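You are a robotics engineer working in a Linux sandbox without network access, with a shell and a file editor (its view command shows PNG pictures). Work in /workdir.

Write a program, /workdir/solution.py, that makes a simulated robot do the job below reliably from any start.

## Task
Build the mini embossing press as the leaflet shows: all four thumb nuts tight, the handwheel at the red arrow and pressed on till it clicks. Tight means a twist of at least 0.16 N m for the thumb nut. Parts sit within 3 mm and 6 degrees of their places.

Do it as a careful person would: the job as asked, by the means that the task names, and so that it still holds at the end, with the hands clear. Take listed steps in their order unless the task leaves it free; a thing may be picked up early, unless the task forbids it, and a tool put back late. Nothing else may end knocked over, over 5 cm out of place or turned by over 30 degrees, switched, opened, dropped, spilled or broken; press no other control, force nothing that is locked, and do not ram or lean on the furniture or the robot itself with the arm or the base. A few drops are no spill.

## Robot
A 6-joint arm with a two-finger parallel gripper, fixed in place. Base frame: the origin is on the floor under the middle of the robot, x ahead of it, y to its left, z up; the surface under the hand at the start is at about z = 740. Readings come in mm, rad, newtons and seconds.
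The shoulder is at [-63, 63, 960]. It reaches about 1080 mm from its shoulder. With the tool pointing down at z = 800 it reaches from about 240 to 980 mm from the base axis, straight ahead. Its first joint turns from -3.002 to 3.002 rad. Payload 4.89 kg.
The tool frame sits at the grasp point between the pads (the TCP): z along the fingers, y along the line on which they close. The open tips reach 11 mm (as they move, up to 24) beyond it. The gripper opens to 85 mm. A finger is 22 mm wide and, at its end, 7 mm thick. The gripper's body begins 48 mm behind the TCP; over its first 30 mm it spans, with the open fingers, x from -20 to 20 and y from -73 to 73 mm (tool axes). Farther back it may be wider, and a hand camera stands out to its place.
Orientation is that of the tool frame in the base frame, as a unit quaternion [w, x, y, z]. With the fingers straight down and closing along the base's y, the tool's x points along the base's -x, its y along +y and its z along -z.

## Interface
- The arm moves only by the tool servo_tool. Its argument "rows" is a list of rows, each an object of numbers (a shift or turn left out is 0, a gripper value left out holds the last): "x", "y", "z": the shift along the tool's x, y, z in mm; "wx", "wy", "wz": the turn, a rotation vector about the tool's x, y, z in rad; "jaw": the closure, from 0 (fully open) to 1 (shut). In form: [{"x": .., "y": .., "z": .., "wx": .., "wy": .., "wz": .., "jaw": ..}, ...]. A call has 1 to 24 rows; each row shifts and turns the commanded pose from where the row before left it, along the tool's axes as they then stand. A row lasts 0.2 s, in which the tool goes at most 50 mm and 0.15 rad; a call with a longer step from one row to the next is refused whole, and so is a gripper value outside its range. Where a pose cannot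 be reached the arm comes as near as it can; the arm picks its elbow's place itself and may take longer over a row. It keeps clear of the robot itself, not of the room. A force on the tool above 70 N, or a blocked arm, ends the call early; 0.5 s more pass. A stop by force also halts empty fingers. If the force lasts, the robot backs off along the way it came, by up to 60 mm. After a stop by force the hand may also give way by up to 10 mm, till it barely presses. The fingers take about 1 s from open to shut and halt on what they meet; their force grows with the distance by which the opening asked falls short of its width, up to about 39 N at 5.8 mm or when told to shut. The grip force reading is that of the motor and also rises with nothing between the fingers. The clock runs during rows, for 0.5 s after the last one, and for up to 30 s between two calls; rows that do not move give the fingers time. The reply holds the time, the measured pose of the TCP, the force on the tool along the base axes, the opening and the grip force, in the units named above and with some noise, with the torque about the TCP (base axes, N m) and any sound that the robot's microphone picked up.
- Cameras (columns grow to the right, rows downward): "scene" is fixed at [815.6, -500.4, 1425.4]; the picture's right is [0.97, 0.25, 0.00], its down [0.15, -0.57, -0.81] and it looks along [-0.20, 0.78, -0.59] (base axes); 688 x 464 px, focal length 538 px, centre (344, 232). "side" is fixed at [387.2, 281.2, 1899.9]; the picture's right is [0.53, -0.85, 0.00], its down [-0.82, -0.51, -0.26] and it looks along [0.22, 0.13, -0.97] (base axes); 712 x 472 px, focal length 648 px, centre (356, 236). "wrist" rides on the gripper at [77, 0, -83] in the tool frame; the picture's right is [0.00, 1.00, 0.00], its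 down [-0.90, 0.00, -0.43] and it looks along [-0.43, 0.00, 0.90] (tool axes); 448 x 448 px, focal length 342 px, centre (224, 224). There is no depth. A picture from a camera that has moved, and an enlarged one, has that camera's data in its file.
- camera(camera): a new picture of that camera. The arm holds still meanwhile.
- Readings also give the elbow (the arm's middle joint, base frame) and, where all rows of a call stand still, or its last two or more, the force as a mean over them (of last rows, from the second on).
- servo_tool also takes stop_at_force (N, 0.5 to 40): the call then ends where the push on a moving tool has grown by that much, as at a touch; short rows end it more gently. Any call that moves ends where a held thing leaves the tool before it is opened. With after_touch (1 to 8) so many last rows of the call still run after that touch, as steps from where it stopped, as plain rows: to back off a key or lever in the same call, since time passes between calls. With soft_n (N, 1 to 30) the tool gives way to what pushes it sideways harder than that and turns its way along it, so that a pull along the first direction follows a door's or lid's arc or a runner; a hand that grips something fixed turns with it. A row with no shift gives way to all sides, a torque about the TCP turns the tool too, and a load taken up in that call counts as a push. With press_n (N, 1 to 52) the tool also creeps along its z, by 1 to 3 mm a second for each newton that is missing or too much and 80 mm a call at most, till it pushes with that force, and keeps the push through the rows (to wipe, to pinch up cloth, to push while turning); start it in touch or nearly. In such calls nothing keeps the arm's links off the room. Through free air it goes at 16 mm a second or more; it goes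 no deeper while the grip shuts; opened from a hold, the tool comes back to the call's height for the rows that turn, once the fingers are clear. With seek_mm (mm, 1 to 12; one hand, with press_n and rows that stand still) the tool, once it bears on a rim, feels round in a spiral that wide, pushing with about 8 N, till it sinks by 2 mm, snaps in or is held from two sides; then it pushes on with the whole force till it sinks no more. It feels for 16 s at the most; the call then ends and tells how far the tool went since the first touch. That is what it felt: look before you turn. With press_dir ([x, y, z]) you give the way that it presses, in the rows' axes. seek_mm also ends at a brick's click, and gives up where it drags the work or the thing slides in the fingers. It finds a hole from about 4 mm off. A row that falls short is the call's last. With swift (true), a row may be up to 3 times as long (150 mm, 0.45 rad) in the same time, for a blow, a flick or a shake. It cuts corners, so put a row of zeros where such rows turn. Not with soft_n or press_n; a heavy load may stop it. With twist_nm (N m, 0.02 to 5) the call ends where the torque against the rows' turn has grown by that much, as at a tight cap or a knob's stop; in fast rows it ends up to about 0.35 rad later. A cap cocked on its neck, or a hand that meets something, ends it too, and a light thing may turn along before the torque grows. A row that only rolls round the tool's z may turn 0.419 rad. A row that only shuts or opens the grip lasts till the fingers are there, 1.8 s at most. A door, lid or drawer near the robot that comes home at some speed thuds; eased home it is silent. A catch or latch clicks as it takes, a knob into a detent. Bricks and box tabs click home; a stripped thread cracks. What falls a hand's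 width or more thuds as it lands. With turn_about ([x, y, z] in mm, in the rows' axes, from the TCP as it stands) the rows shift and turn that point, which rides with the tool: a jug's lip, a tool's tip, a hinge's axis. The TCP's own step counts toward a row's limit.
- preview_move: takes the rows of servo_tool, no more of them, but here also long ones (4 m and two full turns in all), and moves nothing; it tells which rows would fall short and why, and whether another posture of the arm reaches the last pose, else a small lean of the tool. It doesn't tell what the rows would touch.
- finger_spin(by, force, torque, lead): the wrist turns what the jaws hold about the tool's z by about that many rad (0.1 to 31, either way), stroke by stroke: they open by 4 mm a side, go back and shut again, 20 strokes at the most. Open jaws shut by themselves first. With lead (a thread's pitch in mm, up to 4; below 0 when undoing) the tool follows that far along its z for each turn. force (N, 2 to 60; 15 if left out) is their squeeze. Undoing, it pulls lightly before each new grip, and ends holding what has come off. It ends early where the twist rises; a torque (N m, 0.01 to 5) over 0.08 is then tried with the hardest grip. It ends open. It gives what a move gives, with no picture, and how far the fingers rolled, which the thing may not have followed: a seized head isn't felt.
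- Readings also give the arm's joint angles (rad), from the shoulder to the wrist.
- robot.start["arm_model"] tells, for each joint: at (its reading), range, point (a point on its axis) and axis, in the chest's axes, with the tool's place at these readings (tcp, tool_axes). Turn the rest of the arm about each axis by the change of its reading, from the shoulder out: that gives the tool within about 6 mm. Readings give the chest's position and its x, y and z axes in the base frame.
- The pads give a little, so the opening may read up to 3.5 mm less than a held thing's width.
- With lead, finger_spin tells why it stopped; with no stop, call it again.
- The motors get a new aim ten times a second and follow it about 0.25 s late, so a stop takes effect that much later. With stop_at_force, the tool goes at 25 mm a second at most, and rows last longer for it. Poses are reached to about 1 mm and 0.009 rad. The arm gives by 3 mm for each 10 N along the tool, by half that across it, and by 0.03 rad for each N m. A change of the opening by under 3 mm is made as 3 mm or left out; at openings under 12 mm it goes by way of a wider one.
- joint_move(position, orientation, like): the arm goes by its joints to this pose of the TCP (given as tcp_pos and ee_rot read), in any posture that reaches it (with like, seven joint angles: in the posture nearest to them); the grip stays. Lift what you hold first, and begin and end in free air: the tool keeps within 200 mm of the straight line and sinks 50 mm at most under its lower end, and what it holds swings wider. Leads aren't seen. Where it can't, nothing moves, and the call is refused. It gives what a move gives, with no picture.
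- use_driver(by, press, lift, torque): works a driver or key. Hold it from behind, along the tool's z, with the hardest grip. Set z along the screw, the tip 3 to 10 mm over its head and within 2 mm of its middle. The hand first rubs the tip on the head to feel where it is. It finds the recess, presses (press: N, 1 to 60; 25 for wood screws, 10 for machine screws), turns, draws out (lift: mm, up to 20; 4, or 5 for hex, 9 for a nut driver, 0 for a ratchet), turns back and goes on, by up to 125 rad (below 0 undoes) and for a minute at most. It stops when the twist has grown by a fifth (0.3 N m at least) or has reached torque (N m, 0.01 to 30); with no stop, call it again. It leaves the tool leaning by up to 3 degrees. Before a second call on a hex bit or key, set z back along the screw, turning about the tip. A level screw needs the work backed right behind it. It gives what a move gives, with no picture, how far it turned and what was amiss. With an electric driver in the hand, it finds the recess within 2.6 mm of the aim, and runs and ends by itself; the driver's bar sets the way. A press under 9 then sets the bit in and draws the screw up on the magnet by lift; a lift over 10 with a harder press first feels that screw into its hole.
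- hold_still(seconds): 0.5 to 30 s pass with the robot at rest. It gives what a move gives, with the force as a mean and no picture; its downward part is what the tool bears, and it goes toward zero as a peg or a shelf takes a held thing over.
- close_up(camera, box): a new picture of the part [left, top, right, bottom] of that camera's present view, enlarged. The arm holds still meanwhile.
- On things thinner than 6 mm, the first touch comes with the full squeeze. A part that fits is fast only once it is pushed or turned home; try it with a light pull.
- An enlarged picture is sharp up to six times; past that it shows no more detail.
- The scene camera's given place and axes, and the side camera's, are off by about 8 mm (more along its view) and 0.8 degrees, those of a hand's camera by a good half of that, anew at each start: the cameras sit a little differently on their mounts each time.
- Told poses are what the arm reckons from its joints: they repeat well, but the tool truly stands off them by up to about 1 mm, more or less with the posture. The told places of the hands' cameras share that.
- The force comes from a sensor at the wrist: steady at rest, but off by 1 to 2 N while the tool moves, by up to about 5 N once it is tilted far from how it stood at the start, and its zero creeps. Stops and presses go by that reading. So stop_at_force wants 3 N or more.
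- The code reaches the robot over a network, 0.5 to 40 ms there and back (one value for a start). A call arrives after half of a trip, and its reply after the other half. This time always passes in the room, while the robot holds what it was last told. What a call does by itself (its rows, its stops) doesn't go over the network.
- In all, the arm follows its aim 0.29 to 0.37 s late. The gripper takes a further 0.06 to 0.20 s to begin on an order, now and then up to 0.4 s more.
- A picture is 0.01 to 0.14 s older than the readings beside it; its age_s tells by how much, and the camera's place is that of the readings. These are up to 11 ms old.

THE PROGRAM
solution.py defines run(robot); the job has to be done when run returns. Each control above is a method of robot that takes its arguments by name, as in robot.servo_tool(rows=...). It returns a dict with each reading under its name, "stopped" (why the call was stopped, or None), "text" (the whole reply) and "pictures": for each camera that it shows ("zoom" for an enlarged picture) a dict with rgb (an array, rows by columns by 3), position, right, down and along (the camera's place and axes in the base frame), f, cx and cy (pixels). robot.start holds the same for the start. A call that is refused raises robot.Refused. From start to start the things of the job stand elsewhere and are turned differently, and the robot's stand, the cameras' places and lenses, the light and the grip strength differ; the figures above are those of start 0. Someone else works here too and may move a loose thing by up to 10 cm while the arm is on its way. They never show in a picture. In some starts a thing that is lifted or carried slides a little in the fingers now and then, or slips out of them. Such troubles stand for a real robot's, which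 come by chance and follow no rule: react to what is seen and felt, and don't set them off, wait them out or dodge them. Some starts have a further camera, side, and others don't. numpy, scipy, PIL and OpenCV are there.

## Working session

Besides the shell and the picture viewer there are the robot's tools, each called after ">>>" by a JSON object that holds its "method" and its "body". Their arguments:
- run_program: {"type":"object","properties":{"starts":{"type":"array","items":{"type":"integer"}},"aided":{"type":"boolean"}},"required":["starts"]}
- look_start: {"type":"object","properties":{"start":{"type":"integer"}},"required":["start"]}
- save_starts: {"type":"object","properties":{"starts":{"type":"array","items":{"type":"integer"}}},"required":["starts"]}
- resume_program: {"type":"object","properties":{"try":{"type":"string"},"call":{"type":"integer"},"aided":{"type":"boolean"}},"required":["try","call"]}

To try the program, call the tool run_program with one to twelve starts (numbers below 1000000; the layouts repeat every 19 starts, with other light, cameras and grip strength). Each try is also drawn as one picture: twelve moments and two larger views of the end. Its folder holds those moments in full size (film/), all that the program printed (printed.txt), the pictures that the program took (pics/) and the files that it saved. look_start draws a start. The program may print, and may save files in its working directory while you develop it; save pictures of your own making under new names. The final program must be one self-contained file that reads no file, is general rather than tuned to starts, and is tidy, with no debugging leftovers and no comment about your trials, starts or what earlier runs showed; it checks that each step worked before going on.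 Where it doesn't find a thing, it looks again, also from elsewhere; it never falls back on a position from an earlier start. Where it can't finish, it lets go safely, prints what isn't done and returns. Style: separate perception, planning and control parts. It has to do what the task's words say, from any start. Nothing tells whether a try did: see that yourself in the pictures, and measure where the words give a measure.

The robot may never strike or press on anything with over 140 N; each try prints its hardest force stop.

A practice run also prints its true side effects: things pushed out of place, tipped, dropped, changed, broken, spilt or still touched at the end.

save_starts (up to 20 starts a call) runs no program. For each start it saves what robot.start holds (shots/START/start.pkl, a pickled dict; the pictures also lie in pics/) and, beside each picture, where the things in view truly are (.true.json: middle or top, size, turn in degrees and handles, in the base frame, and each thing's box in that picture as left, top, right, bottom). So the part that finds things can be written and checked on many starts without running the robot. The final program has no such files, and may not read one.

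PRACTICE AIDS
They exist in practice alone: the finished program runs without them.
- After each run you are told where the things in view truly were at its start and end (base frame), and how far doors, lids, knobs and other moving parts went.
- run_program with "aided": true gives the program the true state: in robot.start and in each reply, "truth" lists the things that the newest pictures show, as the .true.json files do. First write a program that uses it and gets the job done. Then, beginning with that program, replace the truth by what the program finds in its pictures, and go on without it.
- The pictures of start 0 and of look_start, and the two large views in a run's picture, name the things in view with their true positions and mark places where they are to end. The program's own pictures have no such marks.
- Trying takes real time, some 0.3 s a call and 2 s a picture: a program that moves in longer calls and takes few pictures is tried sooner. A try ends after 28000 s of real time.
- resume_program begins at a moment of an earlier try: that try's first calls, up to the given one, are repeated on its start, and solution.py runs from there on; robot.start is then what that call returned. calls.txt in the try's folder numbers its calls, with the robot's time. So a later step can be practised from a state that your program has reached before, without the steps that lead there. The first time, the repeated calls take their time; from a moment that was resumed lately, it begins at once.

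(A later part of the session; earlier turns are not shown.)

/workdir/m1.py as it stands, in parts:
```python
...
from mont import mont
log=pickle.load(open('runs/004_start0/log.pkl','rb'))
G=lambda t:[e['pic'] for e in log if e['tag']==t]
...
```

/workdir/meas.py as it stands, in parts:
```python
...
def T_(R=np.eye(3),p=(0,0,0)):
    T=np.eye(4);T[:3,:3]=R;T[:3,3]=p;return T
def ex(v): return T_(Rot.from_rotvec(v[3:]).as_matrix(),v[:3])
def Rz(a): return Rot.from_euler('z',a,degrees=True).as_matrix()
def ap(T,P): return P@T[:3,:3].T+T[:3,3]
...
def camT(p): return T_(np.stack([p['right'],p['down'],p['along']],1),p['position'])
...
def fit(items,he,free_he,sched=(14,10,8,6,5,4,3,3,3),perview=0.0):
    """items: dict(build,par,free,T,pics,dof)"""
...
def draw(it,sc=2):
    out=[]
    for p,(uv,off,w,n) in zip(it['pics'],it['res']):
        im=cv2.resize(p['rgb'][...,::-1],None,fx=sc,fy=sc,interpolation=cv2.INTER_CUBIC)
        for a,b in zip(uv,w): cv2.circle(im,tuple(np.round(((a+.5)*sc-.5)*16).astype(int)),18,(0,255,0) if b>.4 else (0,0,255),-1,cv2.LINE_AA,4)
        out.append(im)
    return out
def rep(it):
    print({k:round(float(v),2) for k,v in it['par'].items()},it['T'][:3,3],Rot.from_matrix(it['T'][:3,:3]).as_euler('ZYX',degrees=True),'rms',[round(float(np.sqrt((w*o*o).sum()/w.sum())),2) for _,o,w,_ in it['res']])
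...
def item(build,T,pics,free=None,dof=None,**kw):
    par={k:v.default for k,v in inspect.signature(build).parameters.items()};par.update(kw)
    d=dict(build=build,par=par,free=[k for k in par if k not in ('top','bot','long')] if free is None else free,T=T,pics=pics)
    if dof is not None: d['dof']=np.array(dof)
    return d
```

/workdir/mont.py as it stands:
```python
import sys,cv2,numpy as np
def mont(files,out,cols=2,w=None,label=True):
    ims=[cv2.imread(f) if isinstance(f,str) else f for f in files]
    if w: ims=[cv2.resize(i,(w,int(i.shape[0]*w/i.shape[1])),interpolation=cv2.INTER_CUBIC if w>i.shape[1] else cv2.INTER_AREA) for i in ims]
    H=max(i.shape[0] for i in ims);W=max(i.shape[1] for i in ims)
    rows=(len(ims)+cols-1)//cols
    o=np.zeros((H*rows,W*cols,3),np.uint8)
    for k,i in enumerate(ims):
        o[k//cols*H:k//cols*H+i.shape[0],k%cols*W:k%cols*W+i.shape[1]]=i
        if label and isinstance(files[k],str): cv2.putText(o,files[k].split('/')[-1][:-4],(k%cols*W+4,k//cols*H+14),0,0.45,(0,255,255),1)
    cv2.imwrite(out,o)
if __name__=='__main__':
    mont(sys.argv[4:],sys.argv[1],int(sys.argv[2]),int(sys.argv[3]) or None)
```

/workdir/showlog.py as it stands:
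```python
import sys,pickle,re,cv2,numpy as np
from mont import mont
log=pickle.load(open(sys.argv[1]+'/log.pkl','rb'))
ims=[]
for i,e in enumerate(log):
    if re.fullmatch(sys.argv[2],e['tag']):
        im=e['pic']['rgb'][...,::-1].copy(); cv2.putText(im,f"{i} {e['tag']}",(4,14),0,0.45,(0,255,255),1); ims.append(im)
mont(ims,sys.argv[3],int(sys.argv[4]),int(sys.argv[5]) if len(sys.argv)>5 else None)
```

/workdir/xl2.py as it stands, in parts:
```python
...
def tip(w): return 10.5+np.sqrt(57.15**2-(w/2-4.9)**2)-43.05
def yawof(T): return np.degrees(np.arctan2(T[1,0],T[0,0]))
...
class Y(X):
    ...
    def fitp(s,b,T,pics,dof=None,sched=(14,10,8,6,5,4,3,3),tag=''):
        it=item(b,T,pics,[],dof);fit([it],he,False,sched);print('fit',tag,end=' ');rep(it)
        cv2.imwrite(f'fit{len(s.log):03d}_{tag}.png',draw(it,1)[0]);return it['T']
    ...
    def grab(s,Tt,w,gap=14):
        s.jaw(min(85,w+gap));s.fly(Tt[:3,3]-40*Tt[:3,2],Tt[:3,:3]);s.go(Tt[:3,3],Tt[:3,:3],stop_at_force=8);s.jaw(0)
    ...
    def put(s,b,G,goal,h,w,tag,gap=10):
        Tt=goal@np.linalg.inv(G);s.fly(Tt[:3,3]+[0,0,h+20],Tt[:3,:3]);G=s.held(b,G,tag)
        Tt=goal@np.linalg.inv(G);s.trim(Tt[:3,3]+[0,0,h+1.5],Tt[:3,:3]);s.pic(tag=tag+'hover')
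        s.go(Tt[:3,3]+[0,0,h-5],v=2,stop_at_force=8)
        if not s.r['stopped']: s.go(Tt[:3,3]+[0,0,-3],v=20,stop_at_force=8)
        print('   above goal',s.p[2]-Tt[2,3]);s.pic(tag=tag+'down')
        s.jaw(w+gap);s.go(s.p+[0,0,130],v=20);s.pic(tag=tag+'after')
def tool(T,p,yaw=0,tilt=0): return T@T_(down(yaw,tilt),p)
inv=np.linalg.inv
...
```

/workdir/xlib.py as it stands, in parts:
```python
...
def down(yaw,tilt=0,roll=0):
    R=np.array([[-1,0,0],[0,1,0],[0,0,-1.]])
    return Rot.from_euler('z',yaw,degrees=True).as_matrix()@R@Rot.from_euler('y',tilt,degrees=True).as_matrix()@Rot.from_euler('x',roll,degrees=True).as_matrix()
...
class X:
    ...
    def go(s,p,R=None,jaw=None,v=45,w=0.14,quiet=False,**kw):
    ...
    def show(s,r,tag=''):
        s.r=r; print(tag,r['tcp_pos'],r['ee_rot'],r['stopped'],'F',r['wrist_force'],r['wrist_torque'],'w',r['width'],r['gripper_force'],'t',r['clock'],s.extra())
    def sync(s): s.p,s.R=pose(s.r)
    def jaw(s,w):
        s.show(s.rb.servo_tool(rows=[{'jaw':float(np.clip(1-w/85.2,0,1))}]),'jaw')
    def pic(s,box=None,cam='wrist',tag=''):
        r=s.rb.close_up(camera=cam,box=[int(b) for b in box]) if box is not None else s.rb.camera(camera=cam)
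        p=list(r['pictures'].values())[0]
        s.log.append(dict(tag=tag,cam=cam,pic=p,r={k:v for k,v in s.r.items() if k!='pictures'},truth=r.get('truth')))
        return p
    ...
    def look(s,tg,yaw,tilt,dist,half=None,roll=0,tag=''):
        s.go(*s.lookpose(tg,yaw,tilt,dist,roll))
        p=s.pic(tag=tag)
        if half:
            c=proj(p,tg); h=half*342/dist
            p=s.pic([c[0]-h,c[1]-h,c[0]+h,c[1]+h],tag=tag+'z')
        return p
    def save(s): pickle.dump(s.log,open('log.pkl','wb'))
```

View /workdir/start0/pics/000_scene.png

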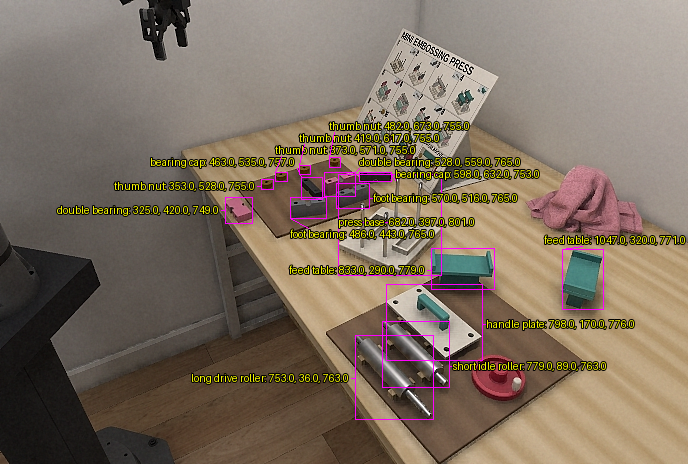

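```bash
cd /workdir; head -40 v/truth.txt; python3 showlog.py runs/004_start0 'wheel.*|tip.*' v/a.png 3; ls v; cat runs/007_start0/calls.txt | tail -5
```

```text
== 0 [174.3, 517.0, 1074.6] [0.0, 0.0, 1.0, 0.0] [1.098, 0.061, 0.0, 1.682, 1.744, 1.571, 1.098] [0.1, -0.1, 959.9] ['scene', 'wrist', 'side'] [538, 342, 648] 16
    bearing cap    [463, 535, 757] -135 0 [748, 766] 
    bearing cap    [598, 632, 753] -65 7 [740, 767] 
    double bearing [325, 420, 749] -135 90 [740, 758] 
    double bearing [528, 559, 765] -45 0 [748, 782] 
    feed table     [833, 290, 779] -170 0 [748, 809] 
    feed table     [1047, 320, 771] -102 0 [740, 801] 
    foot bearing   [486, 443, 765] -64 0 [748, 782] 
    foot bearing   [570, 516, 765] -45 0 [748, 782] 
    handle plate   [798, 170, 776] -41 0 [758, 795] 
    long drive rol [753, 36, 763] 49 90 [747, 779] 
    press base     [682, 397, 801] 69 0 [740, 861] 
    short idle rol [779, 89, 763] 49 90 [747, 779] 
    thumb nut      [353, 528, 755] -153 0 [748, 763] 
    thumb nut      [373, 571, 755] -135 0 [748, 763] 
    thumb nut      [419, 617, 755] -135 0 [748, 763] 
    thumb nut      [482, 673, 755] 48 0 [748, 763] 
== 1 [298.8, 450.1, 1067.1] [0.0, 0.001, 1.0, -0.002] [0.819, 0.017, 0.0, 1.747, 1.763, 1.574, 0.82] [-0.1, -0.0, 959.8] ['scene', 'wrist', 'side'] [573, 342, 438] 16
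    bearing cap    [259, 586, 754] -113 14 [740, 768] 
    bearing cap    [475, 700, 757] -65 0 [748, 766] 
    double bearing [353, 579, 765] 50 0 [748, 782] 
    double bearing [611, 701, 761] 165 6 [740, 782] 
    feed table     [871, 358, 779] 102 0 [748, 809] 
    feed table     [1010, 289, 778] 16 13 [735, 821] 
    foot bearing   [403, 530, 765] 130 0 [748, 782] 
    foot bearing   [534, 622, 765] -45 0 [748, 782] 
    handle plate   [792, 283, 776] -45 0 [758, 795] 
    long drive rol [738, 152, 763] 45 90 [747, 779] 
    press base     [670, 483, 801] -74 0 [740, 861] 
    short idle rol [768, 203, 763] 45 90 [747, 779] 
    thumb nut      [286, 664, 755] 15 0 [748, 763] 
    thumb nut      [348, 673, 755] 40 0 [748, 763] 
    thumb nut      [421, 728, 755] 76 0 [748, 763] 
    thumb nut      [555, 743, 747] -172 0 [740, 755] 
== 2 [477.0, 249.1, 997.5] [0.0, -0.002, 1.0, 0.0] [0.258, 0.007, 0.0, 1.944, 1.951, 1.571, 0.257] [-0.0, -0.0, 960.2] ['scene', 'wrist', 'side'] [580, 342, 648] 16
    bearing cap    [441, 576, 757] -136 0 [748, 766] 
    bearing cap    [451, 468, 757] -52 0 [748, 766] 
    double bearing [367, 356, 765] 96 0 [748, 782] 
    double bearing [528, 488, 765] -45 0 [748, 782] 
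    feed table     [891, 198, 779] -45 0 [748, 809] 
a.png
b.png
c.png
scene0.png
scene1.png
scene2.png
scene3.png
side0.png
side1.png
side2.png
side3.png
truth.txt
115 141.1 s servo_tool
116 141.1 s camera
117 142.2 s servo_tool
118 144.3 s servo_tool
119 144.3 s camera
```

View /workdir/v/a.png

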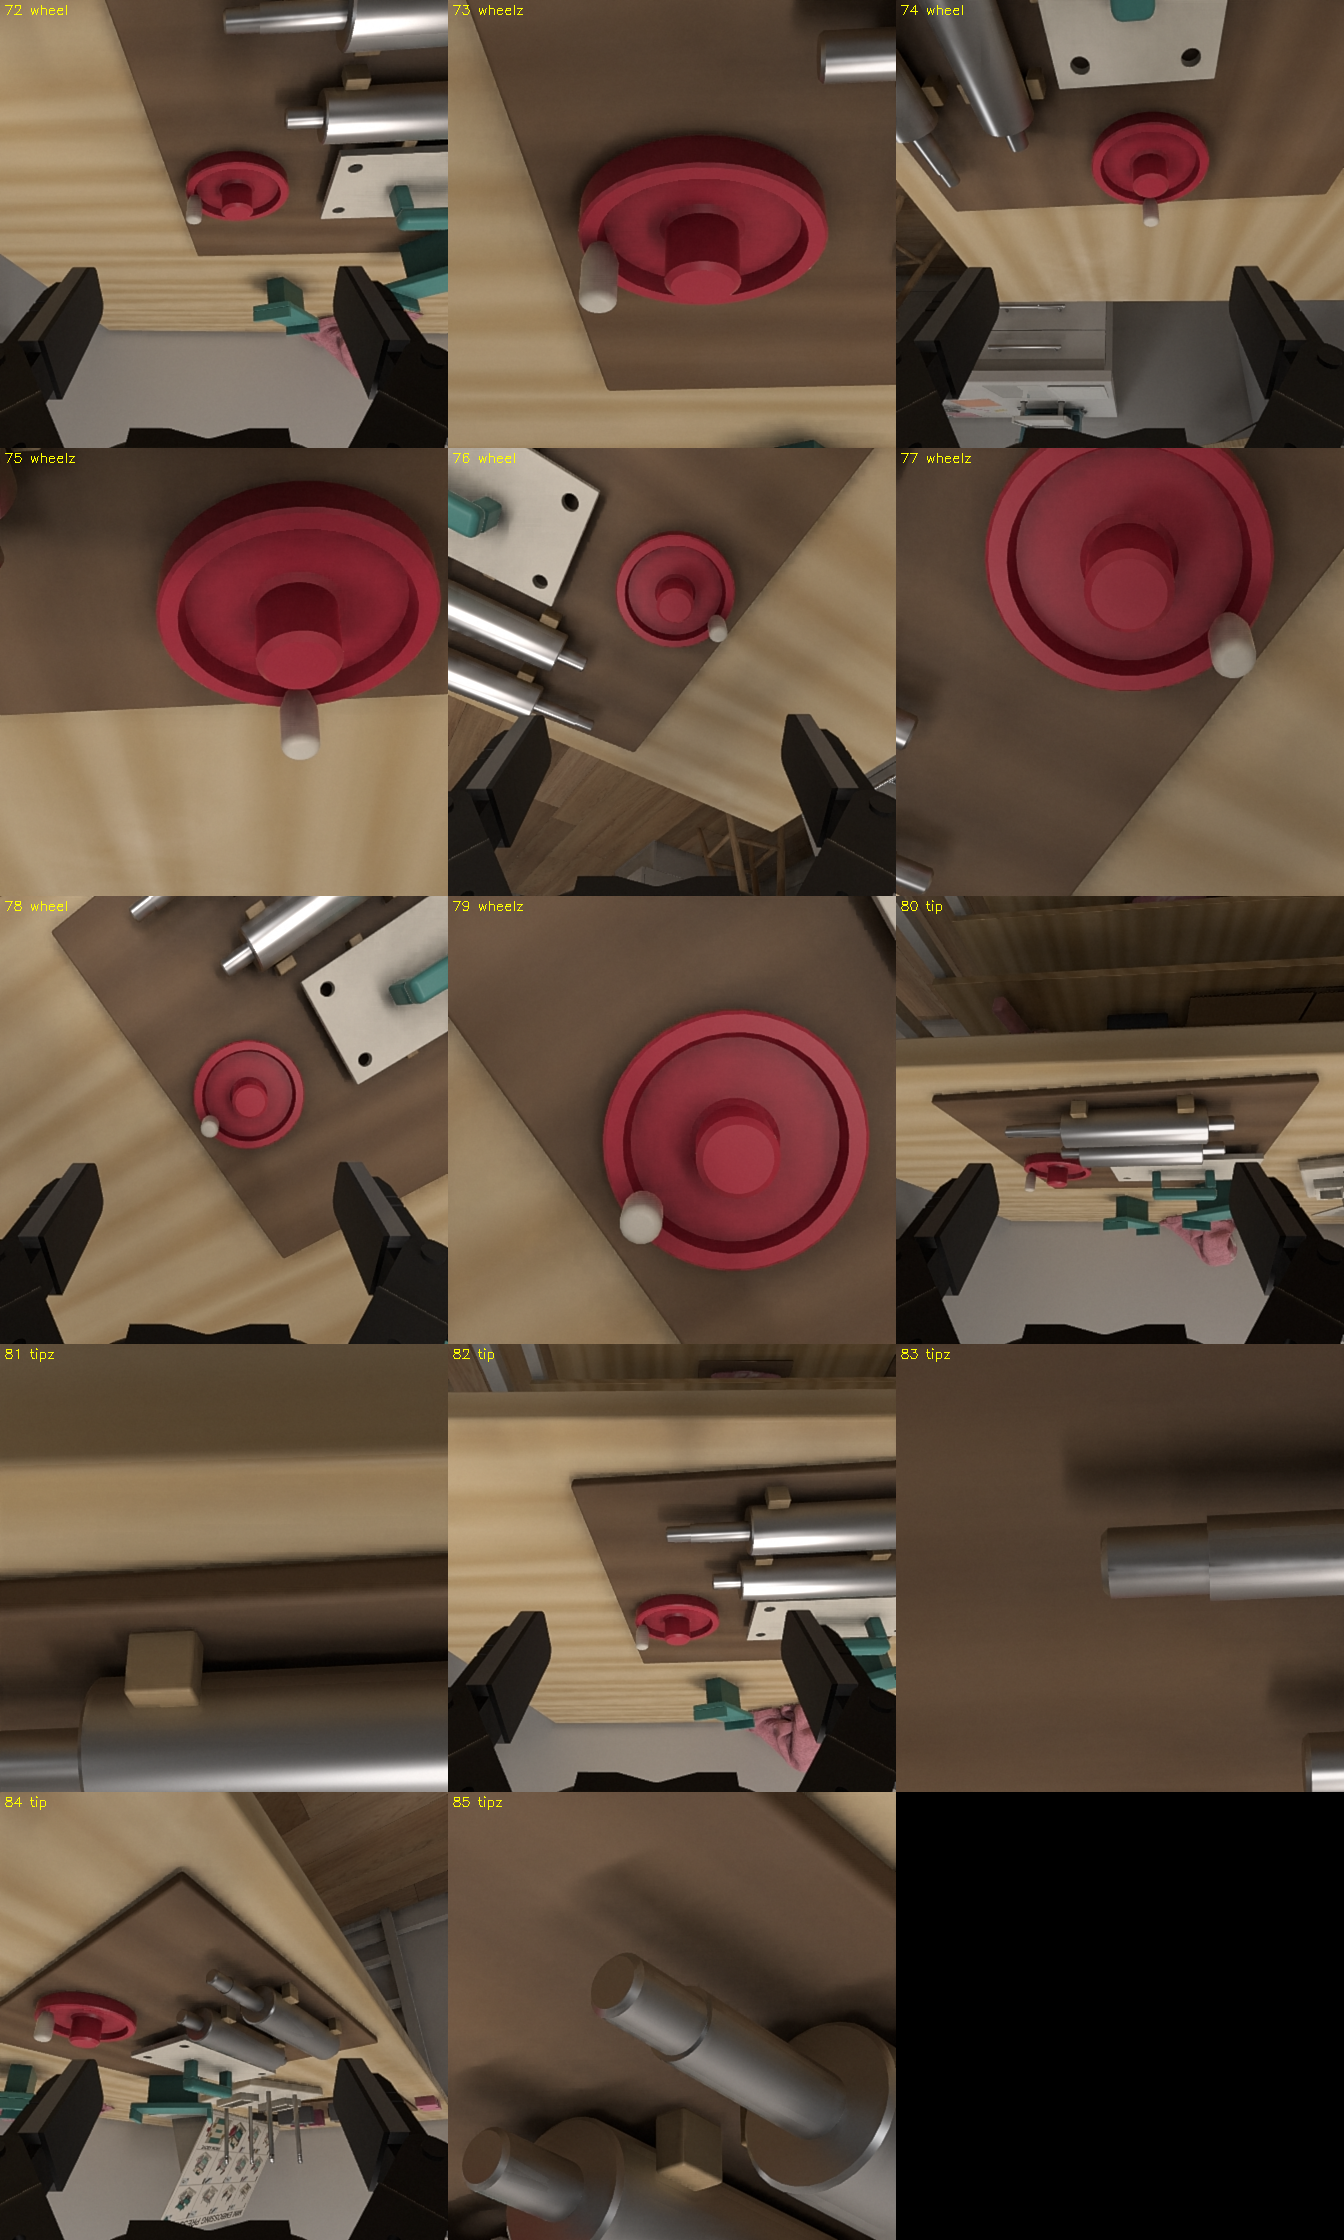

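```bash
cd /workdir; cat > m2.py <<'E'
from meas import *
from mont import mont
log=pickle.load(open('runs/004_start0/log.pkl','rb'));he=np.load('he0.npy')
def tri(obs):
    A=0;b=0
    for i,u,v in obs:
        p=log[i]['pic'];C=camT(p)@ex(he);d=C[:3,:3]@np.array([(u+.5-p['cx'])/p['f'],(v+.5-p['cy'])/p['f'],1]);d/=np.linalg.norm(d)
        Q=np.eye(3)-np.outer(d,d);A=A+Q;b=b+Q@C[:3,3]
    return np.linalg.solve(A,b)
h=tri([(75,299,212),(77,236,139),(79,289,262),(73,254,282)]);k=tri([(75,300,298),(77,338,212),(79,192,327),(73,150,300)])
print(h,k,np.linalg.norm((h-k)[:2]))
a=np.degrees(np.arctan2(*(k-h)[1::-1]))
it=item(wheel,T_(Rz(a),(h[0],h[1],748)),[log[i]['pic'] for i in (73,75,77,79)],dof=[1,1,0,0,0,1],hh=h[2]-748,ph=k[2]-748,px=np.linalg.norm((h-k)[:2]),R=40,ro=40,ri=33,h=12,hr=12,ht=11,d=4)
fit([it],he,False,(8,8,8,8,6,5,4,3,3,3));rep(it);mont(draw(it),'v/a.png',2)
E
python3 m2.py
```

```text
[913.97  79.16 773.61] [938.09  56.93 780.05] 32.7964716172906
{'R': 40.18, 'h': 12.07, 'ri': 33.95, 'ro': 40.49, 'hr': 11.97, 'hh': 25.84, 'ht': 11.98, 'px': 32.95, 'pr': 6.04, 'ph': 32.7, 'pt': 5.79, 'd': 3.93} [913.61  78.98 748.  ] [-41.48  -0.     0.  ] rms [0.51, 0.45, 0.44, 0.39]
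```

View /workdir/v/a.png

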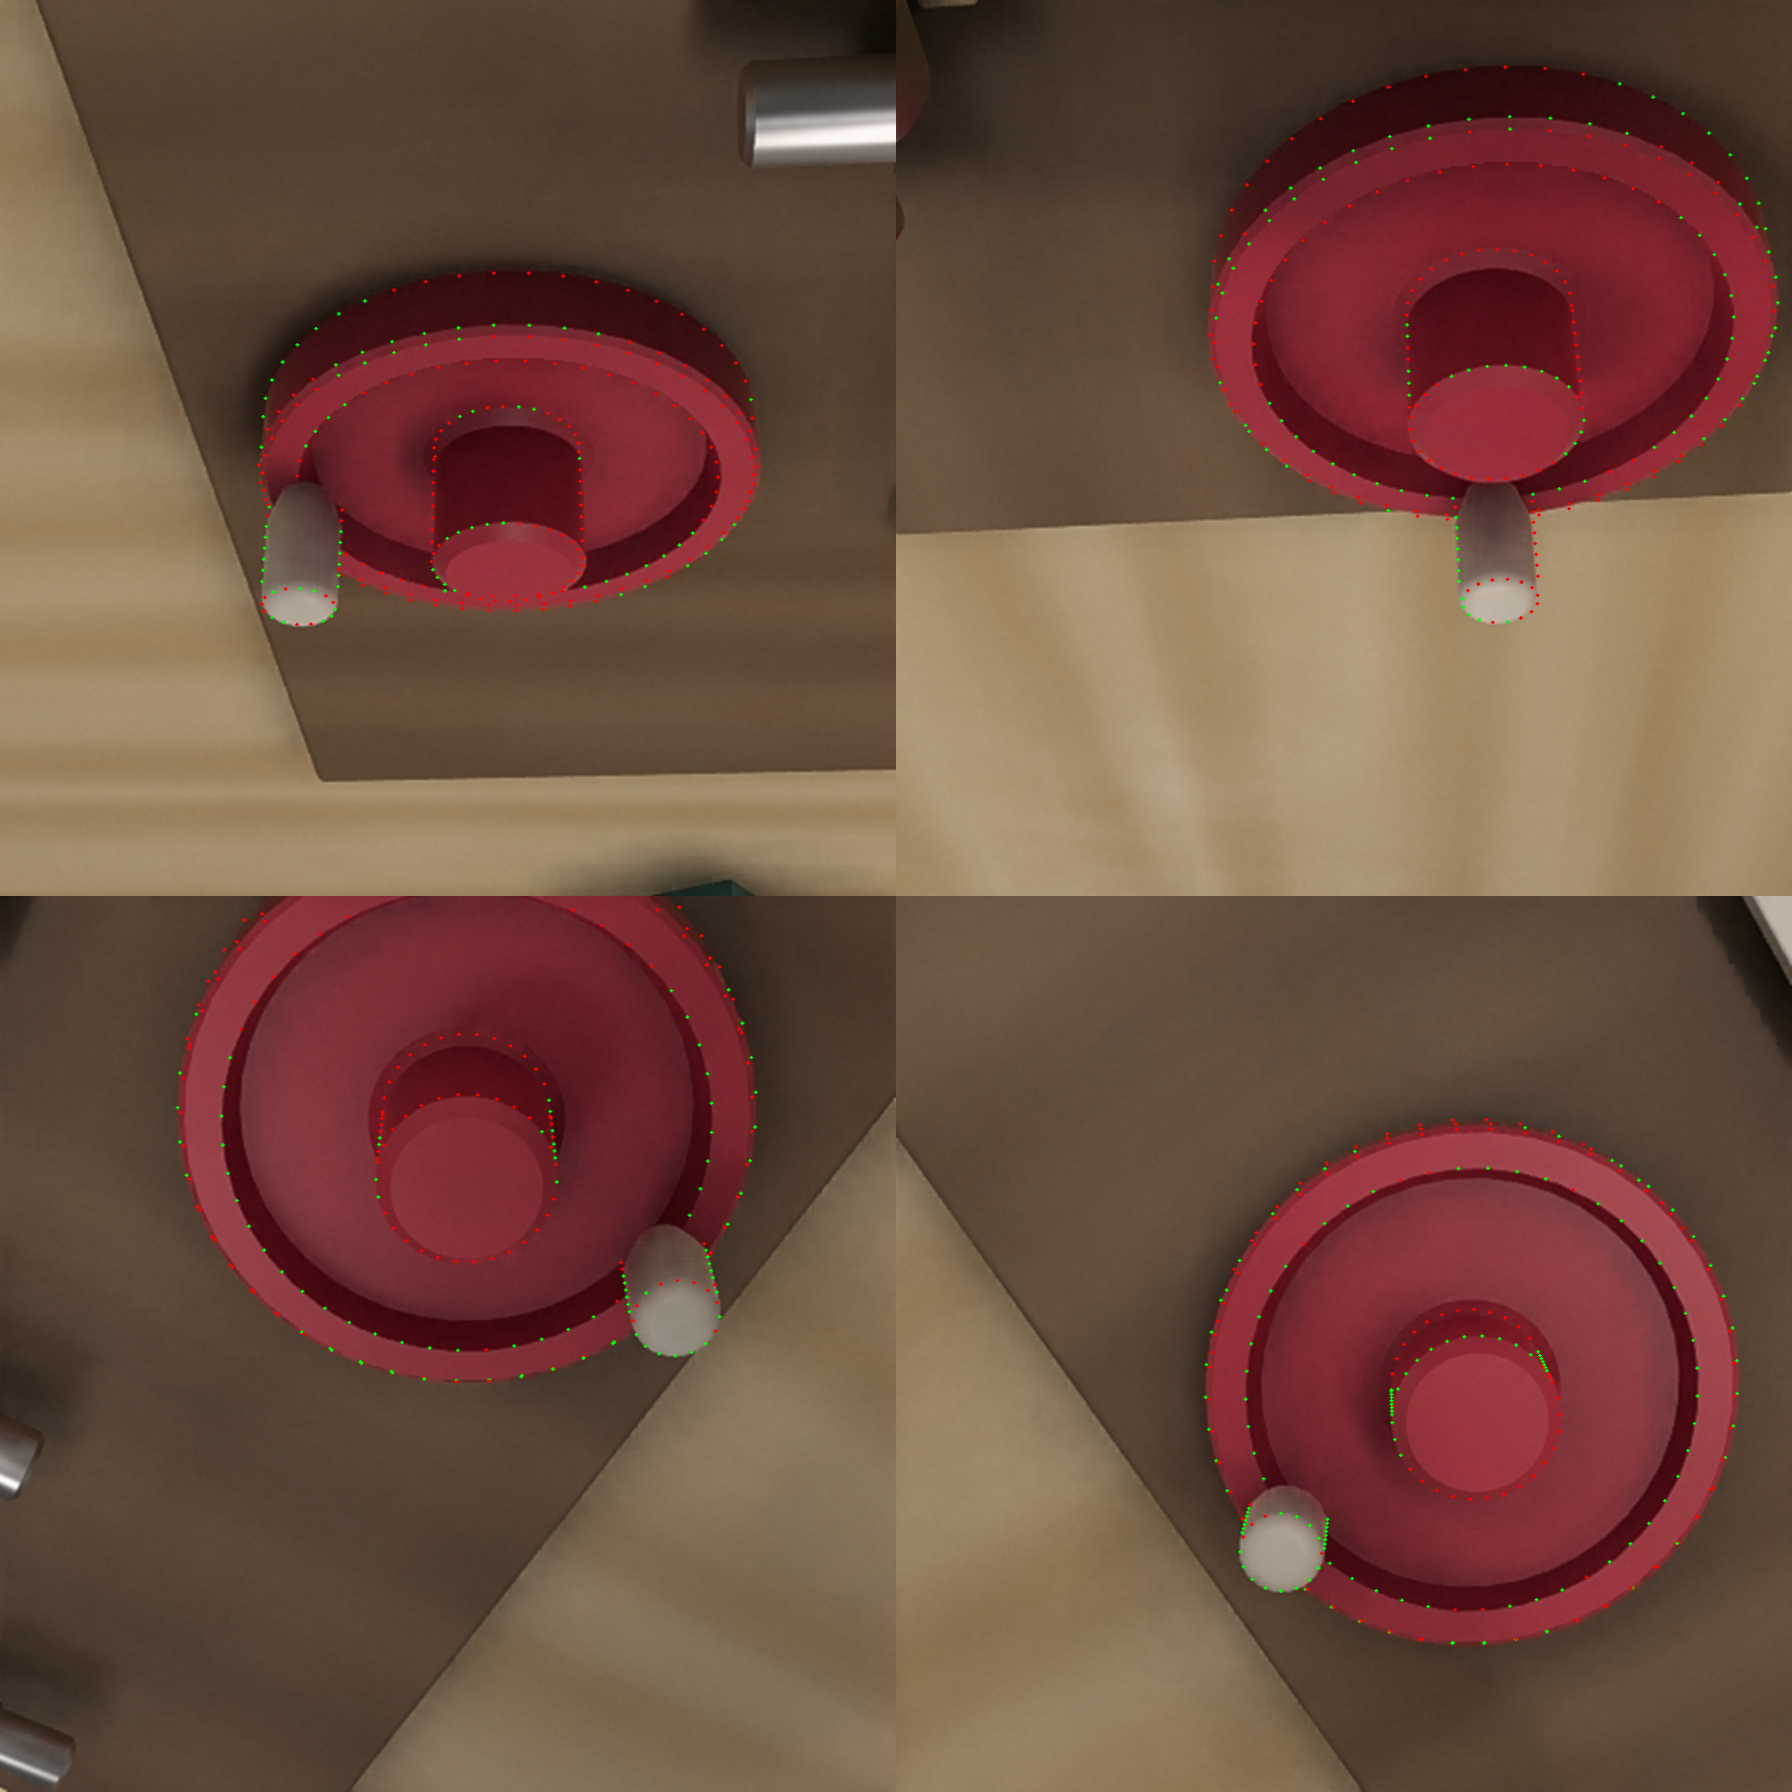

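```bash
cd /workdir
cat > solution.py <<'E'
import sys; sys.path.insert(0,'/workdir')
from xl2 import *
def RY(a): return Rot.from_euler('y',a,degrees=True).as_matrix()
def run(robot):
    x=Y(robot); x.show(robot.hold_still(seconds=.5)); x.sync()
    B=np.load('/workdir/B.npy')
    # far table by its fence
    T=T_(Rz(-102),(1047,320,740))
    T=x.fitp(TABLE,T,[x.look(T[:3,3]+[0,0,40],a,15,260,80) for a in (0,35)],[1,1,0,0,0,1],tag='far')
    R=T[:3,:3]@down(90,40); tp=ap(T,np.array([[-51.25,-8,49+11*np.sin(.7)]]))[0]
    Tt=T_(R,tp-R[:,2]*tip(5.5)); x.grab(Tt,5.5,16); x.pic(tag='fence'); x.go(x.p+[0,0,40],v=10); x.pic(tag='fence')
    G=inv(Tt)@T; T=T_(Rz(-75),(833,290,748)); Tt=T@inv(G)
    x.go(Tt[:3,3]+[0,0,40],Tt[:3,:3],v=30); x.go(Tt[:3,3]-[0,0,2],v=10,stop_at_force=5); x.jaw(20); x.go(x.p+[0,0,80])
    T=x.fitp(TABLE,T,[x.look(T[:3,3]+[0,0,40],a,0,260,80) for a in (-45,35)],[1,1,0,0,0,1],tag='near')
    Tt=tool(T,(0,0,41+tip(52)),0);x.grab(Tt,52);x.go(x.p+[0,0,60])
    x.put(TABLE,inv(Tt)@T,B@T_(p=(0,-45,16)),13,52,'table',6)
    # pink upright
    T=T_(Rz(-45),(528,559,765))
    T=x.fitp(PINK,T,[x.look(T[:3,3],45,0,200,50)],[1,1,0,0,0,1],tag='pink')
    Tt=tool(T,(0,0,17-13+tip(18)),90);x.grab(Tt,18);x.go(x.p+[0,0,60])
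    x.put(PINK,inv(Tt)@T,B@T_(p=(66,0,67)),71,18,'pink')
    # pink on its side
    T=T_(Rz(45)@RY(90),(325,420,749))
    T=x.fitp(PINK,T,[x.look(T[:3,3],a,0,200,50) for a in (45,100)],tag='pinkside')
    R=Rz(yawof(T@T_(RY(-90))))@down(0,45); Tt=T_(R,T[:3,3]+[0,0,1.5]-R[:,2]*(tip(76)-3))
    x.grab(Tt,76); x.pic(tag='sidegrab'); x.go(x.p+[0,0,80],v=20)
    G=inv(Tt)@T
    for k in (0,1):
        goal=B@T_(Rz(180*k),(-66,0,67))
        for fl in (np.eye(3),RY(180)):
            Tn=goal@T_(fl)@inv(G); print(k,Tn[:3,2],Tn[:3,0])
            if Tn[2,2]<-.5 and Tn[:3,2]@B[:3,0]>0: g=goal@T_(fl)
    x.put(PINK,G,g,71,76,'pinkside')
    x.save()
E
```

```text
(no output)
```

>>> {"method": "resume_program", "body": {"try": "007_start0", "call": 119}}

```text
start 0: the program crashed; ended at 147 s after 4 calls; force stops 0; side effects: none; picture: runs/008_start0/film.png
truly, at the start (base frame, mm): press base middle [682.0, 397.0, 801.0], turned 69.0 degrees; foot bearing middle [486.0, 443.0, 765.0], turned -64.0 degrees; foot bearing middle [570.0, 516.0, 765.0], turned -45.0 degrees; double bearing middle [325.0, 420.0, 749.0], turned -135.0 degrees; double bearing middle [528.0, 559.0, 765.0], turned -45.0 degrees; bearing cap middle [463.0, 535.0, 757.0], turned -135.0 degrees; bearing cap middle [598.0, 632.0, 753.0], turned -65.0 degrees; long drive roller middle [753.0, 36.0, 763.0], turned 49.0 degrees; short idle roller middle [779.0, 89.0, 763.0], turned 49.0 degrees; feed table middle [833.0, 290.0, 779.0], turned -170.0 degrees; feed table middle [1047.0, 320.0, 771.0], turned -102.0 degrees; handle plate middle [798.0, 170.0, 776.0], turned -41.0 degrees; thumb nut middle [353.0, 528.0, 755.0], turned -153.0 degrees; thumb nut middle [373.0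, 571.0, 755.0], turned -135.0 degrees; thumb nut middle [419.0, 617.0, 755.0], turned -135.0 degrees; thumb nut middle [482.0, 673.0, 755.0], turned 48.0 degrees
truly, at the end (base frame, mm): press base middle [645.0, 336.0, 801.0], turned -45.0 degrees; foot bearing middle [599.0, 383.0, 773.0], turned -45.0 degrees; foot bearing middle [692.0, 289.0, 773.0], turned -45.0 degrees; double bearing middle [325.0, 420.0, 749.0], turned -135.0 degrees; double bearing middle [528.0, 559.0, 765.0], turned -45.0 degrees; bearing cap middle [463.0, 535.0, 757.0], turned -135.0 degrees; bearing cap middle [598.0, 632.0, 753.0], turned -65.0 degrees; long drive roller middle [656.0, 325.0, 789.0], turned 45.0 degrees; short idle roller middle [779.0, 89.0, 763.0], turned 49.0 degrees; feed table middle [677.0, 369.0, 787.0], turned 135.0 degrees; feed table middle [1047.0, 320.0, 771.0], turned -102.0 degrees; handle plate middle [798.0, 170.0, 776.0], turned -41.0 degrees; thumb nut middle [353.0, 528.0, 755.0], turned -152.0 degrees; thumb nut middle [373.0, 571.0, 755.0], turned -135.0 degrees; thumb nut middle [419.0, 617.0, 755.0], turned -135.0 degrees; thumb nut middle [482.0, 673.0, 755.0], turned 48.0 degrees
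 [676.7, 368.3, 948.1] [0.003, 0.383, 0.924, 0.0] None F [0.3, 0.2, -0.1] [-0.03, 0.02, -0.01] w 58.0 0.0 t 145.3 ['mean force: [0.19, 0.37, -0.06]']
go [1077.95  320.    938.97] err [-220.35   24.9     5.13] [ -3.26  -8.18 -24.75] None F [0.1, 0.0, 0.6] [0.03, -0.01, 0.0] w 58.0 t 147.2 ['out of reach, approached as far as the arm can: row 5 (row 5: joint 3 at its end (1 is at the shoulder); short by 43.0 mm and 0.087 rad)']
Traceback (most recent call last):
  File "solution.py", line 9, in run
    T=x.fitp(TABLE,T,[x.look(T[:3,3]+[0,0,40],a,15,260,80) for a in (0,35)],[1,1,0,0,0,1],tag='far')
                      ~~~~~~^^^^^^^^^^^^^^^^^^^^^^^^^^^^^^
  File "/workdir/xlib.py", line 59, in look
    p=s.pic([c[0]-h,c[1]-h,c[0]+h,c[1]+h],tag=tag+'z')
  File "/workdir/xlib.py", line 44, in pic
    r=s.rb.close_up(camera=cam,box=[int(b) for b in box]) if box is not None else s.rb.camera(camera=cam)
      ~~~~~~~~~~~~~^^^^^^^^^^^^^^^^^^^^^^^^^^^^^^^^^^^^^^
Refused: 492 is not a number from 0 to 448
```

```bash
cd /workdir; sed -i 's/a,15,260,80) for a in (0,35)/a,30,300,80) for a in (0,35)/' solution.py
sed -i 's/box=\[int(b) for b in box\]/box=[int(np.clip(b,0,448)) for b in box]/' xlib.py
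```

```text
(no output)
```

>>> {"method": "resume_program", "body": {"try": "007_start0", "call": 119}}

```text
start 0: the program ran to its end; ended at 263 s after 108 calls; force stops 0; side effects: none; picture: runs/009_start0/film.png
truly, at the start (base frame, mm): press base middle [682.0, 397.0, 801.0], turned 69.0 degrees; foot bearing middle [486.0, 443.0, 765.0], turned -64.0 degrees; foot bearing middle [570.0, 516.0, 765.0], turned -45.0 degrees; double bearing middle [325.0, 420.0, 749.0], turned -135.0 degrees; double bearing middle [528.0, 559.0, 765.0], turned -45.0 degrees; bearing cap middle [463.0, 535.0, 757.0], turned -135.0 degrees; bearing cap middle [598.0, 632.0, 753.0], turned -65.0 degrees; long drive roller middle [753.0, 36.0, 763.0], turned 49.0 degrees; short idle roller middle [779.0, 89.0, 763.0], turned 49.0 degrees; feed table middle [833.0, 290.0, 779.0], turned -170.0 degrees; feed table middle [1047.0, 320.0, 771.0], turned -102.0 degrees; handle plate middle [798.0, 170.0, 776.0], turned -41.0 degrees; thumb nut middle [353.0, 528.0, 755.0], turned -153.0 degrees; thumb nut middle [373.0, 571.0, 755.0], turned -135.0 degrees; thumb nut middle [419.0, 617.0, 755.0], turned -135.0 degrees; thumb nut middle [482.0, 673.0, 755.0], turned 48.0 degrees
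truly, at the end (base frame, mm): press base middle [645.0, 336.0, 801.0], turned -45.0 degrees; foot bearing middle [599.0, 384.0, 773.0], turned -45.0 degrees; foot bearing middle [692.0, 290.0, 773.0], turned -45.0 degrees; double bearing middle [599.0, 384.0, 807.0], turned -45.0 degrees; double bearing middle [691.0, 290.0, 807.0], turned -45.0 degrees; bearing cap middle [463.0, 535.0, 757.0], turned -135.0 degrees; bearing cap middle [598.0, 632.0, 753.0], turned -65.0 degrees; long drive roller middle [656.0, 326.0, 789.0], turned -135.0 degrees; short idle roller middle [779.0, 89.0, 763.0], turned 49.0 degrees; feed table middle [677.0, 369.0, 787.0], turned 135.0 degrees; feed table middle [1047.0, 320.0, 771.0], turned -102.0 degrees; handle plate middle [798.0, 170.0, 776.0], turned -41.0 degrees; thumb nut middle [353.0, 528.0, 755.0], turned -152.0 degrees; thumb nut middle [373.0, 571.0, 755.0], turned -135.0 degrees; thumb nut middle [419.0, 617.0, 755.0], turned -135.0 degrees; thumb nut middle [482.0, 673.0, 755.0], turned 48.0 degrees
ine, as far along as the tool got F [1.0, 0.4, 1.0] [-0.03, 0.0, 0.02] w 18.0 t 225.8 ["stopped in row 4: the force on the tool changed by as much as was asked; the commanded pose now lies on the row's line, as far along as the tool got"]
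   above goal 0.5245935062831677
jaw [692.5, 289.9, 835.4] [-0.01, -0.382, 0.924, 0.013] None F [0.1, 0.6, 0.2] [-0.1, 0.05, 0.01] w 28.4 0.1 t 227.1 ['mean force: [0.31, 0.53, 0.36]']
go [692.5 289.9 965.5] err [-0.5 -0.1  0.5] [0. 0. 0.] None F [0.3, 0.2, 0.1] [-0.04, 0.04, -0.02] w 28.4 t 229.2 []
go [331.45 426.45 854.13] err [-0.55 -1.45  0.57] [-0.17 -0.19  0.18] None F [0.1, 0.3, -0.2] [-0.06, 0.02, 0.0] w 28.4 t 231.7 []
go [323.42 428.98 854.13] err [-1.02 -1.38  0.37] [0.   0.   0.14] None F [0.5, 0.2, 0.1] [-0.02, 0.09, 0.01] w 28.4 t 233.8 []
fit pinkside {} [325.44 420.74 747.86] [152.25  88.69 105.32] rms [0.48, 0.47]
jaw [322.4, 427.6, 854.5] [0.0, 0.767, -0.642, 0.0] None F [0.5, -0.1, 0.1] [0.01, 0.09, 0.01] w 84.8 0.0 t 235.6 ['mean force: [0.45, 0.05, 0.11]']
go [330.78 426.45 757.17] err [-0.28  0.05  0.13] [-0.07  0.06 -0.23] None F [-1.4, -2.0, 2.1] [0.39, -0.29, -0.06] w 84.8 t 243.9 []
jaw [330.9, 426.7, 757.9] [-0.352, -0.366, 0.848, -0.152] None F [-1.9, -2.2, 5.9] [0.41, -0.33, -0.06] w 76.0 38.3 t 245.9 ['mean force: [-1.52, -2.11, 4.73]']
go [330.5 426.5 837.3] err [-0.2 -0.8  0. ] [ 0.16 -0.1  -0.06] None F [-1.2, -1.3, 1.2] [0.3, -0.26, -0.05] w 76.0 t 247.4 []
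0 [ 0.49 -0.51 -0.7 ] [-0.49  0.51 -0.71]
0 [-0.51  0.49  0.7 ] [ 0.51 -0.49  0.71]
1 [-0.49  0.51 -0.7 ] [ 0.49 -0.51 -0.71]
1 [ 0.51 -0.49  0.7 ] [-0.51  0.49  0.71]
fit pinkside {} [596.76 386.65 897.15] [-46.96   1.07  -0.  ] rms [0.28]
  inhand change [ 2.13  0.18 -1.76] [1.23 0.89 1.19]
trim err [ 0.07 -0.18  0.18]
go [593.83 388.48 880.92] err [-0.03  0.62  6.28] [0.28 0.25 0.25] stopped in row 4: the force on the tool changed by as much as was asked; the commanded pose now lies on the row's line, as far along as the tool got F [1.6, -1.9, 2.1] [0.25, 0.28, 0.14] w 76.0 t 259.4 ["stopped in row 4: the force on the tool changed by as much as was asked; the commanded pose now lies on the row's line, as far along as the tool got"]
   above goal 72.27578825268904
jaw [593.8, 389.1, 887.2] [0.361, 0.348, 0.853, -0.147] None F [1.2, -2.2, 1.0] [0.27, 0.25, 0.13] w 85.2 0.0 t 260.7 ['mean force: [1.28, -2.13, 1.22]']
go [ 593.8  389.1 1017.2] err [-0.2 -0.4  0. ] [0. 0. 0.] None F [0.9, -2.1, 0.1] [0.18, 0.17, 0.14] w 85.2 t 262.8 []
```

```bash
cd /workdir; cut -c1-220 runs/009_start0/printed.txt | head -42; python3 showlog.py runs/009_start0 '.*' v/a.png 6 300
```

```text
 [676.8, 368.4, 948.0] [0.003, 0.383, 0.924, 0.0] None F [0.3, 0.2, -0.1] [-0.03, 0.02, -0.01] w 58.0 0.1 t 145.3 ['mean force: [0.19, 0.37, -0.06]']
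go [1125.1   320.    964.92] err [-288.1    30.    -10.92] [ -7.71 -18.79 -28.31] None F [0.1, 0.2, 0.3] [-0.04, 0.03, -0.01] w 58.0 t 146.9 ['out of reach, approached as far as the arm can: row 4 (row 4: joint 3 at its 
go [1110.97  364.79  964.92] err [-274.27  -15.09  -11.62] [ -1.92 -21.   -62.9 ] None F [-0.4, 0.4, 0.4] [-0.07, -0.04, 0.0] w 58.0 t 147.9 ['out of reach, approached as far as the arm can: row 1 (row 1: joint 3 at its 
fit far {} [1047.98  320.5   740.  ] [-102.53    0.     -0.  ] rms [0.3, 0.4]
jaw [836.7, 349.8, 953.3] [-0.093, 0.249, 0.964, 0.001] None F [-0.3, 0.4, 0.0] [-0.05, -0.04, 0.0] w 20.8 0.0 t 149.5 ['mean force: [-0.34, 0.42, 0.2]']
go [1066.7   368.84  814.9 ] err [-226.9   -20.14  134.9 ] [-12.23 -26.76 -15.36] None F [-0.3, 0.8, 0.4] [-0.12, -0.05, 0.01] w 20.8 t 153.9 ['out of reach, approached as far as the arm can: row 1 (row 1: joint 3 at its
jaw [839.9, 348.7, 949.8] [-0.095, 0.249, 0.964, 0.006] None F [-0.5, 0.7, 0.3] [-0.11, -0.08, 0.01] w 0.0 30.8 t 155.2 ['mean force: [-0.35, 0.76, 0.33]']
go [839.8 348.7 989.8] err [ -1.   -0.4 -31.1] [ 0.14 -0.39 -0.02] None F [0.3, 0.3, 0.1] [-0.02, 0.04, -0.02] w 0.0 t 156.3 ['out of reach, approached as far as the arm can: row 2 (row 2: joint 3 at its end (1 is at the
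go [827.26 341.52 862.9 ] err [10.44  6.08 93.8 ] [ -5.28 -29.62 -41.38] None F [-0.4, 0.8, 0.4] [-0.11, -0.07, -0.01] w 0.0 t 157.2 ['out of reach, approached as far as the arm can: row 1 (row 1: joint 3 at its end (1 i
go [827.26 341.52 820.9 ] err [-0.36  0.78  1.  ] [-0.08  0.14  0.01] None F [0.0, 0.2, 1.0] [-0.04, -0.04, 0.02] w 0.0 t 163.4 []
jaw [826.9, 342.3, 821.9] [-0.095, 0.241, 0.966, 0.005] None F [-0.1, 0.3, 1.0] [-0.05, -0.06, 0.02] w 20.0 0.1 t 164.7 ['mean force: [-0.12, 0.12, 1.03]']
go [826.9 342.3 901.9] err [-0.6 -0.2 -0.3] [0. 0. 0.] None F [-0.1, 0.1, 0.1] [-0.03, -0.01, -0.02] w 20.0 t 165.8 []
go [825.05 297.95 949.57] err [-0.95 -0.75 -0.37] [ 0.47 -0.07 -0.18] None F [0.2, 0.3, 0.2] [-0.05, 0.08, 0.0] w 20.0 t 167.1 []
go [823.79 283.55 949.57] err [-0.29 -0.25 -0.97] [ 0.18  0.18 -0.2 ] None F [0.1, 0.0, -0.2] [-0.01, 0.04, 0.02] w 20.0 t 169.8 []
fit near {} [833.18 290.42 748.  ] [-75.24  -0.     0.  ] rms [0.32, 0.25]
jaw [823.5, 283.3, 948.7] [-0.001, -0.299, 0.954, 0.002] None F [0.1, 0.1, 0.1] [-0.01, 0.04, 0.01] w 66.4 0.1 t 171.8 ['mean force: [0.14, 0.01, 0.0]']
go [833.18 290.42 809.56] err [ 0.22  0.48 -0.16] [ 0.    0.   -0.06] None F [0.3, 0.2, 0.3] [-0.05, 0.06, 0.01] w 66.4 t 179.6 []
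jaw [833.3, 290.9, 809.2] [0.002, 0.611, 0.792, 0.002] None F [0.5, 0.2, 0.4] [-0.04, 0.09, 0.04] w 0.0 28.5 t 181.2 ['mean force: [0.32, 0.21, 0.47]']
go [833.4 290.9 869.4] err [-0.4  0.1 -0.6] [ 0.04 -0.32 -0.  ] None F [-0.1, 0.0, -0.1] [0.0, 0.02, 0.01] w 0.0 t 182.3 []
fit table {} [615.62 307.27 788.55] [-43.94  -0.03   2.81] rms [0.33]
  inhand change [-0.55  2.94  0.39] [-2.72  0.11 -0.8 ]
trim err [ 0.57  0.02 -0.52]
go [613.03 305.88 826.02] err [ 0.57  0.22 -0.72] [ 0.02 -0.04 -0.18] None F [0.2, 0.5, 0.6] [-0.06, 0.06, 0.0] w 0.0 t 192.2 []
go [613.03 305.88 815.02] err [-0.33  0.02  0.78] [0. 0. 0.] None F [-0.2, -0.3, 0.2] [0.04, -0.01, 0.02] w 0.0 t 193.3 []
   above goal -2.218991585969434
jaw [612.6, 305.4, 816.5] [-0.007, 0.391, 0.92, -0.021] None F [-1.2, -1.6, 2.3] [0.09, -0.02, -0.01] w 58.0 0.1 t 195.0 ['mean force: [-0.87, -1.09, 1.17]']
go [612.7 305.9 945.8] err [-0.3 -0.3  0. ] [-0.11  0.04 -0.1 ] None F [0.5, -0.2, -0.3] [0.01, 0.11, 0.02] w 58.0 t 197.1 []
go [534.45 565.45 870.13] err [-1.35  0.85 -0.53] [-0.12 -0.3   0.28] None F [0.3, 0.3, 0.0] [-0.04, 0.07, 0.01] w 58.0 t 200.2 []
fit pink {} [527.41 559.61 765.  ] [-44.73   0.     0.  ] rms [0.25]
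jaw [533.1, 566.2, 869.6] [0.001, -0.385, 0.923, -0.001] None F [0.5, 0.2, -0.2] [-0.04, 0.1, 0.0] w 32.0 0.0 t 201.6 ['mean force: [0.29, 0.13, -0.25]']
go [527.41 559.61 793.45] err [0.19 0.39 0.15] [-0.19  0.17  0.02] None F [0.2, 0.2, 0.4] [0.0, 0.05, 0.01] w 32.0 t 209.0 []
jaw [527.6, 560.0, 793.8] [-0.002, -0.385, 0.923, -0.001] None F [0.7, -0.3, 1.0] [0.01, 0.07, 0.02] w 18.0 38.6 t 210.9 ['mean force: [0.52, 0.01, 0.74]']
go [527.6 560.  853.6] err [ 0.  -0.1  0. ] [0. 0. 0.] None F [0.6, 0.1, -0.2] [-0.02, 0.1, 0.03] w 18.0 t 212.0 []
fit pink {} [691.92 290.14 898.11] [-45.28  -1.84   0.78] rms [0.27]
  inhand change [ 0.21  0.08 -0.46] [ 1.71 -0.56  0.09]
trim err [ 0.14  0.08 -0.48]
go [692.96 290.12 900.98] err [ 0.44  0.08 -0.38] [ 0.08  0.13 -0.1 ] None F [0.2, 0.2, -0.3] [-0.02, 0.04, 0.01] w 18.0 t 222.3 []
go [692.96 290.12 831.98] err [-0.46 -0.22  3.52] [ 0.04 -0.11 -0.  ] stopped in row 4: the force on the tool changed by as much as was asked; the commanded pose now lies on the row's line, as far along as the tool got F
   above goal 0.5245935062831677
jaw [692.5, 289.9, 835.4] [-0.01, -0.382, 0.924, 0.013] None F [0.1, 0.6, 0.2] [-0.1, 0.05, 0.01] w 28.4 0.1 t 227.1 ['mean force: [0.31, 0.53, 0.36]']
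go [692.5 289.9 965.5] err [-0.5 -0.1  0.5] [0. 0. 0.] None F [0.3, 0.2, 0.1] [-0.04, 0.04, -0.02] w 28.4 t 229.2 []
go [331.45 426.45 854.13] err [-0.55 -1.45  0.57] [-0.17 -0.19  0.18] None F [0.1, 0.3, -0.2] [-0.06, 0.02, 0.0] w 28.4 t 231.7 []
```

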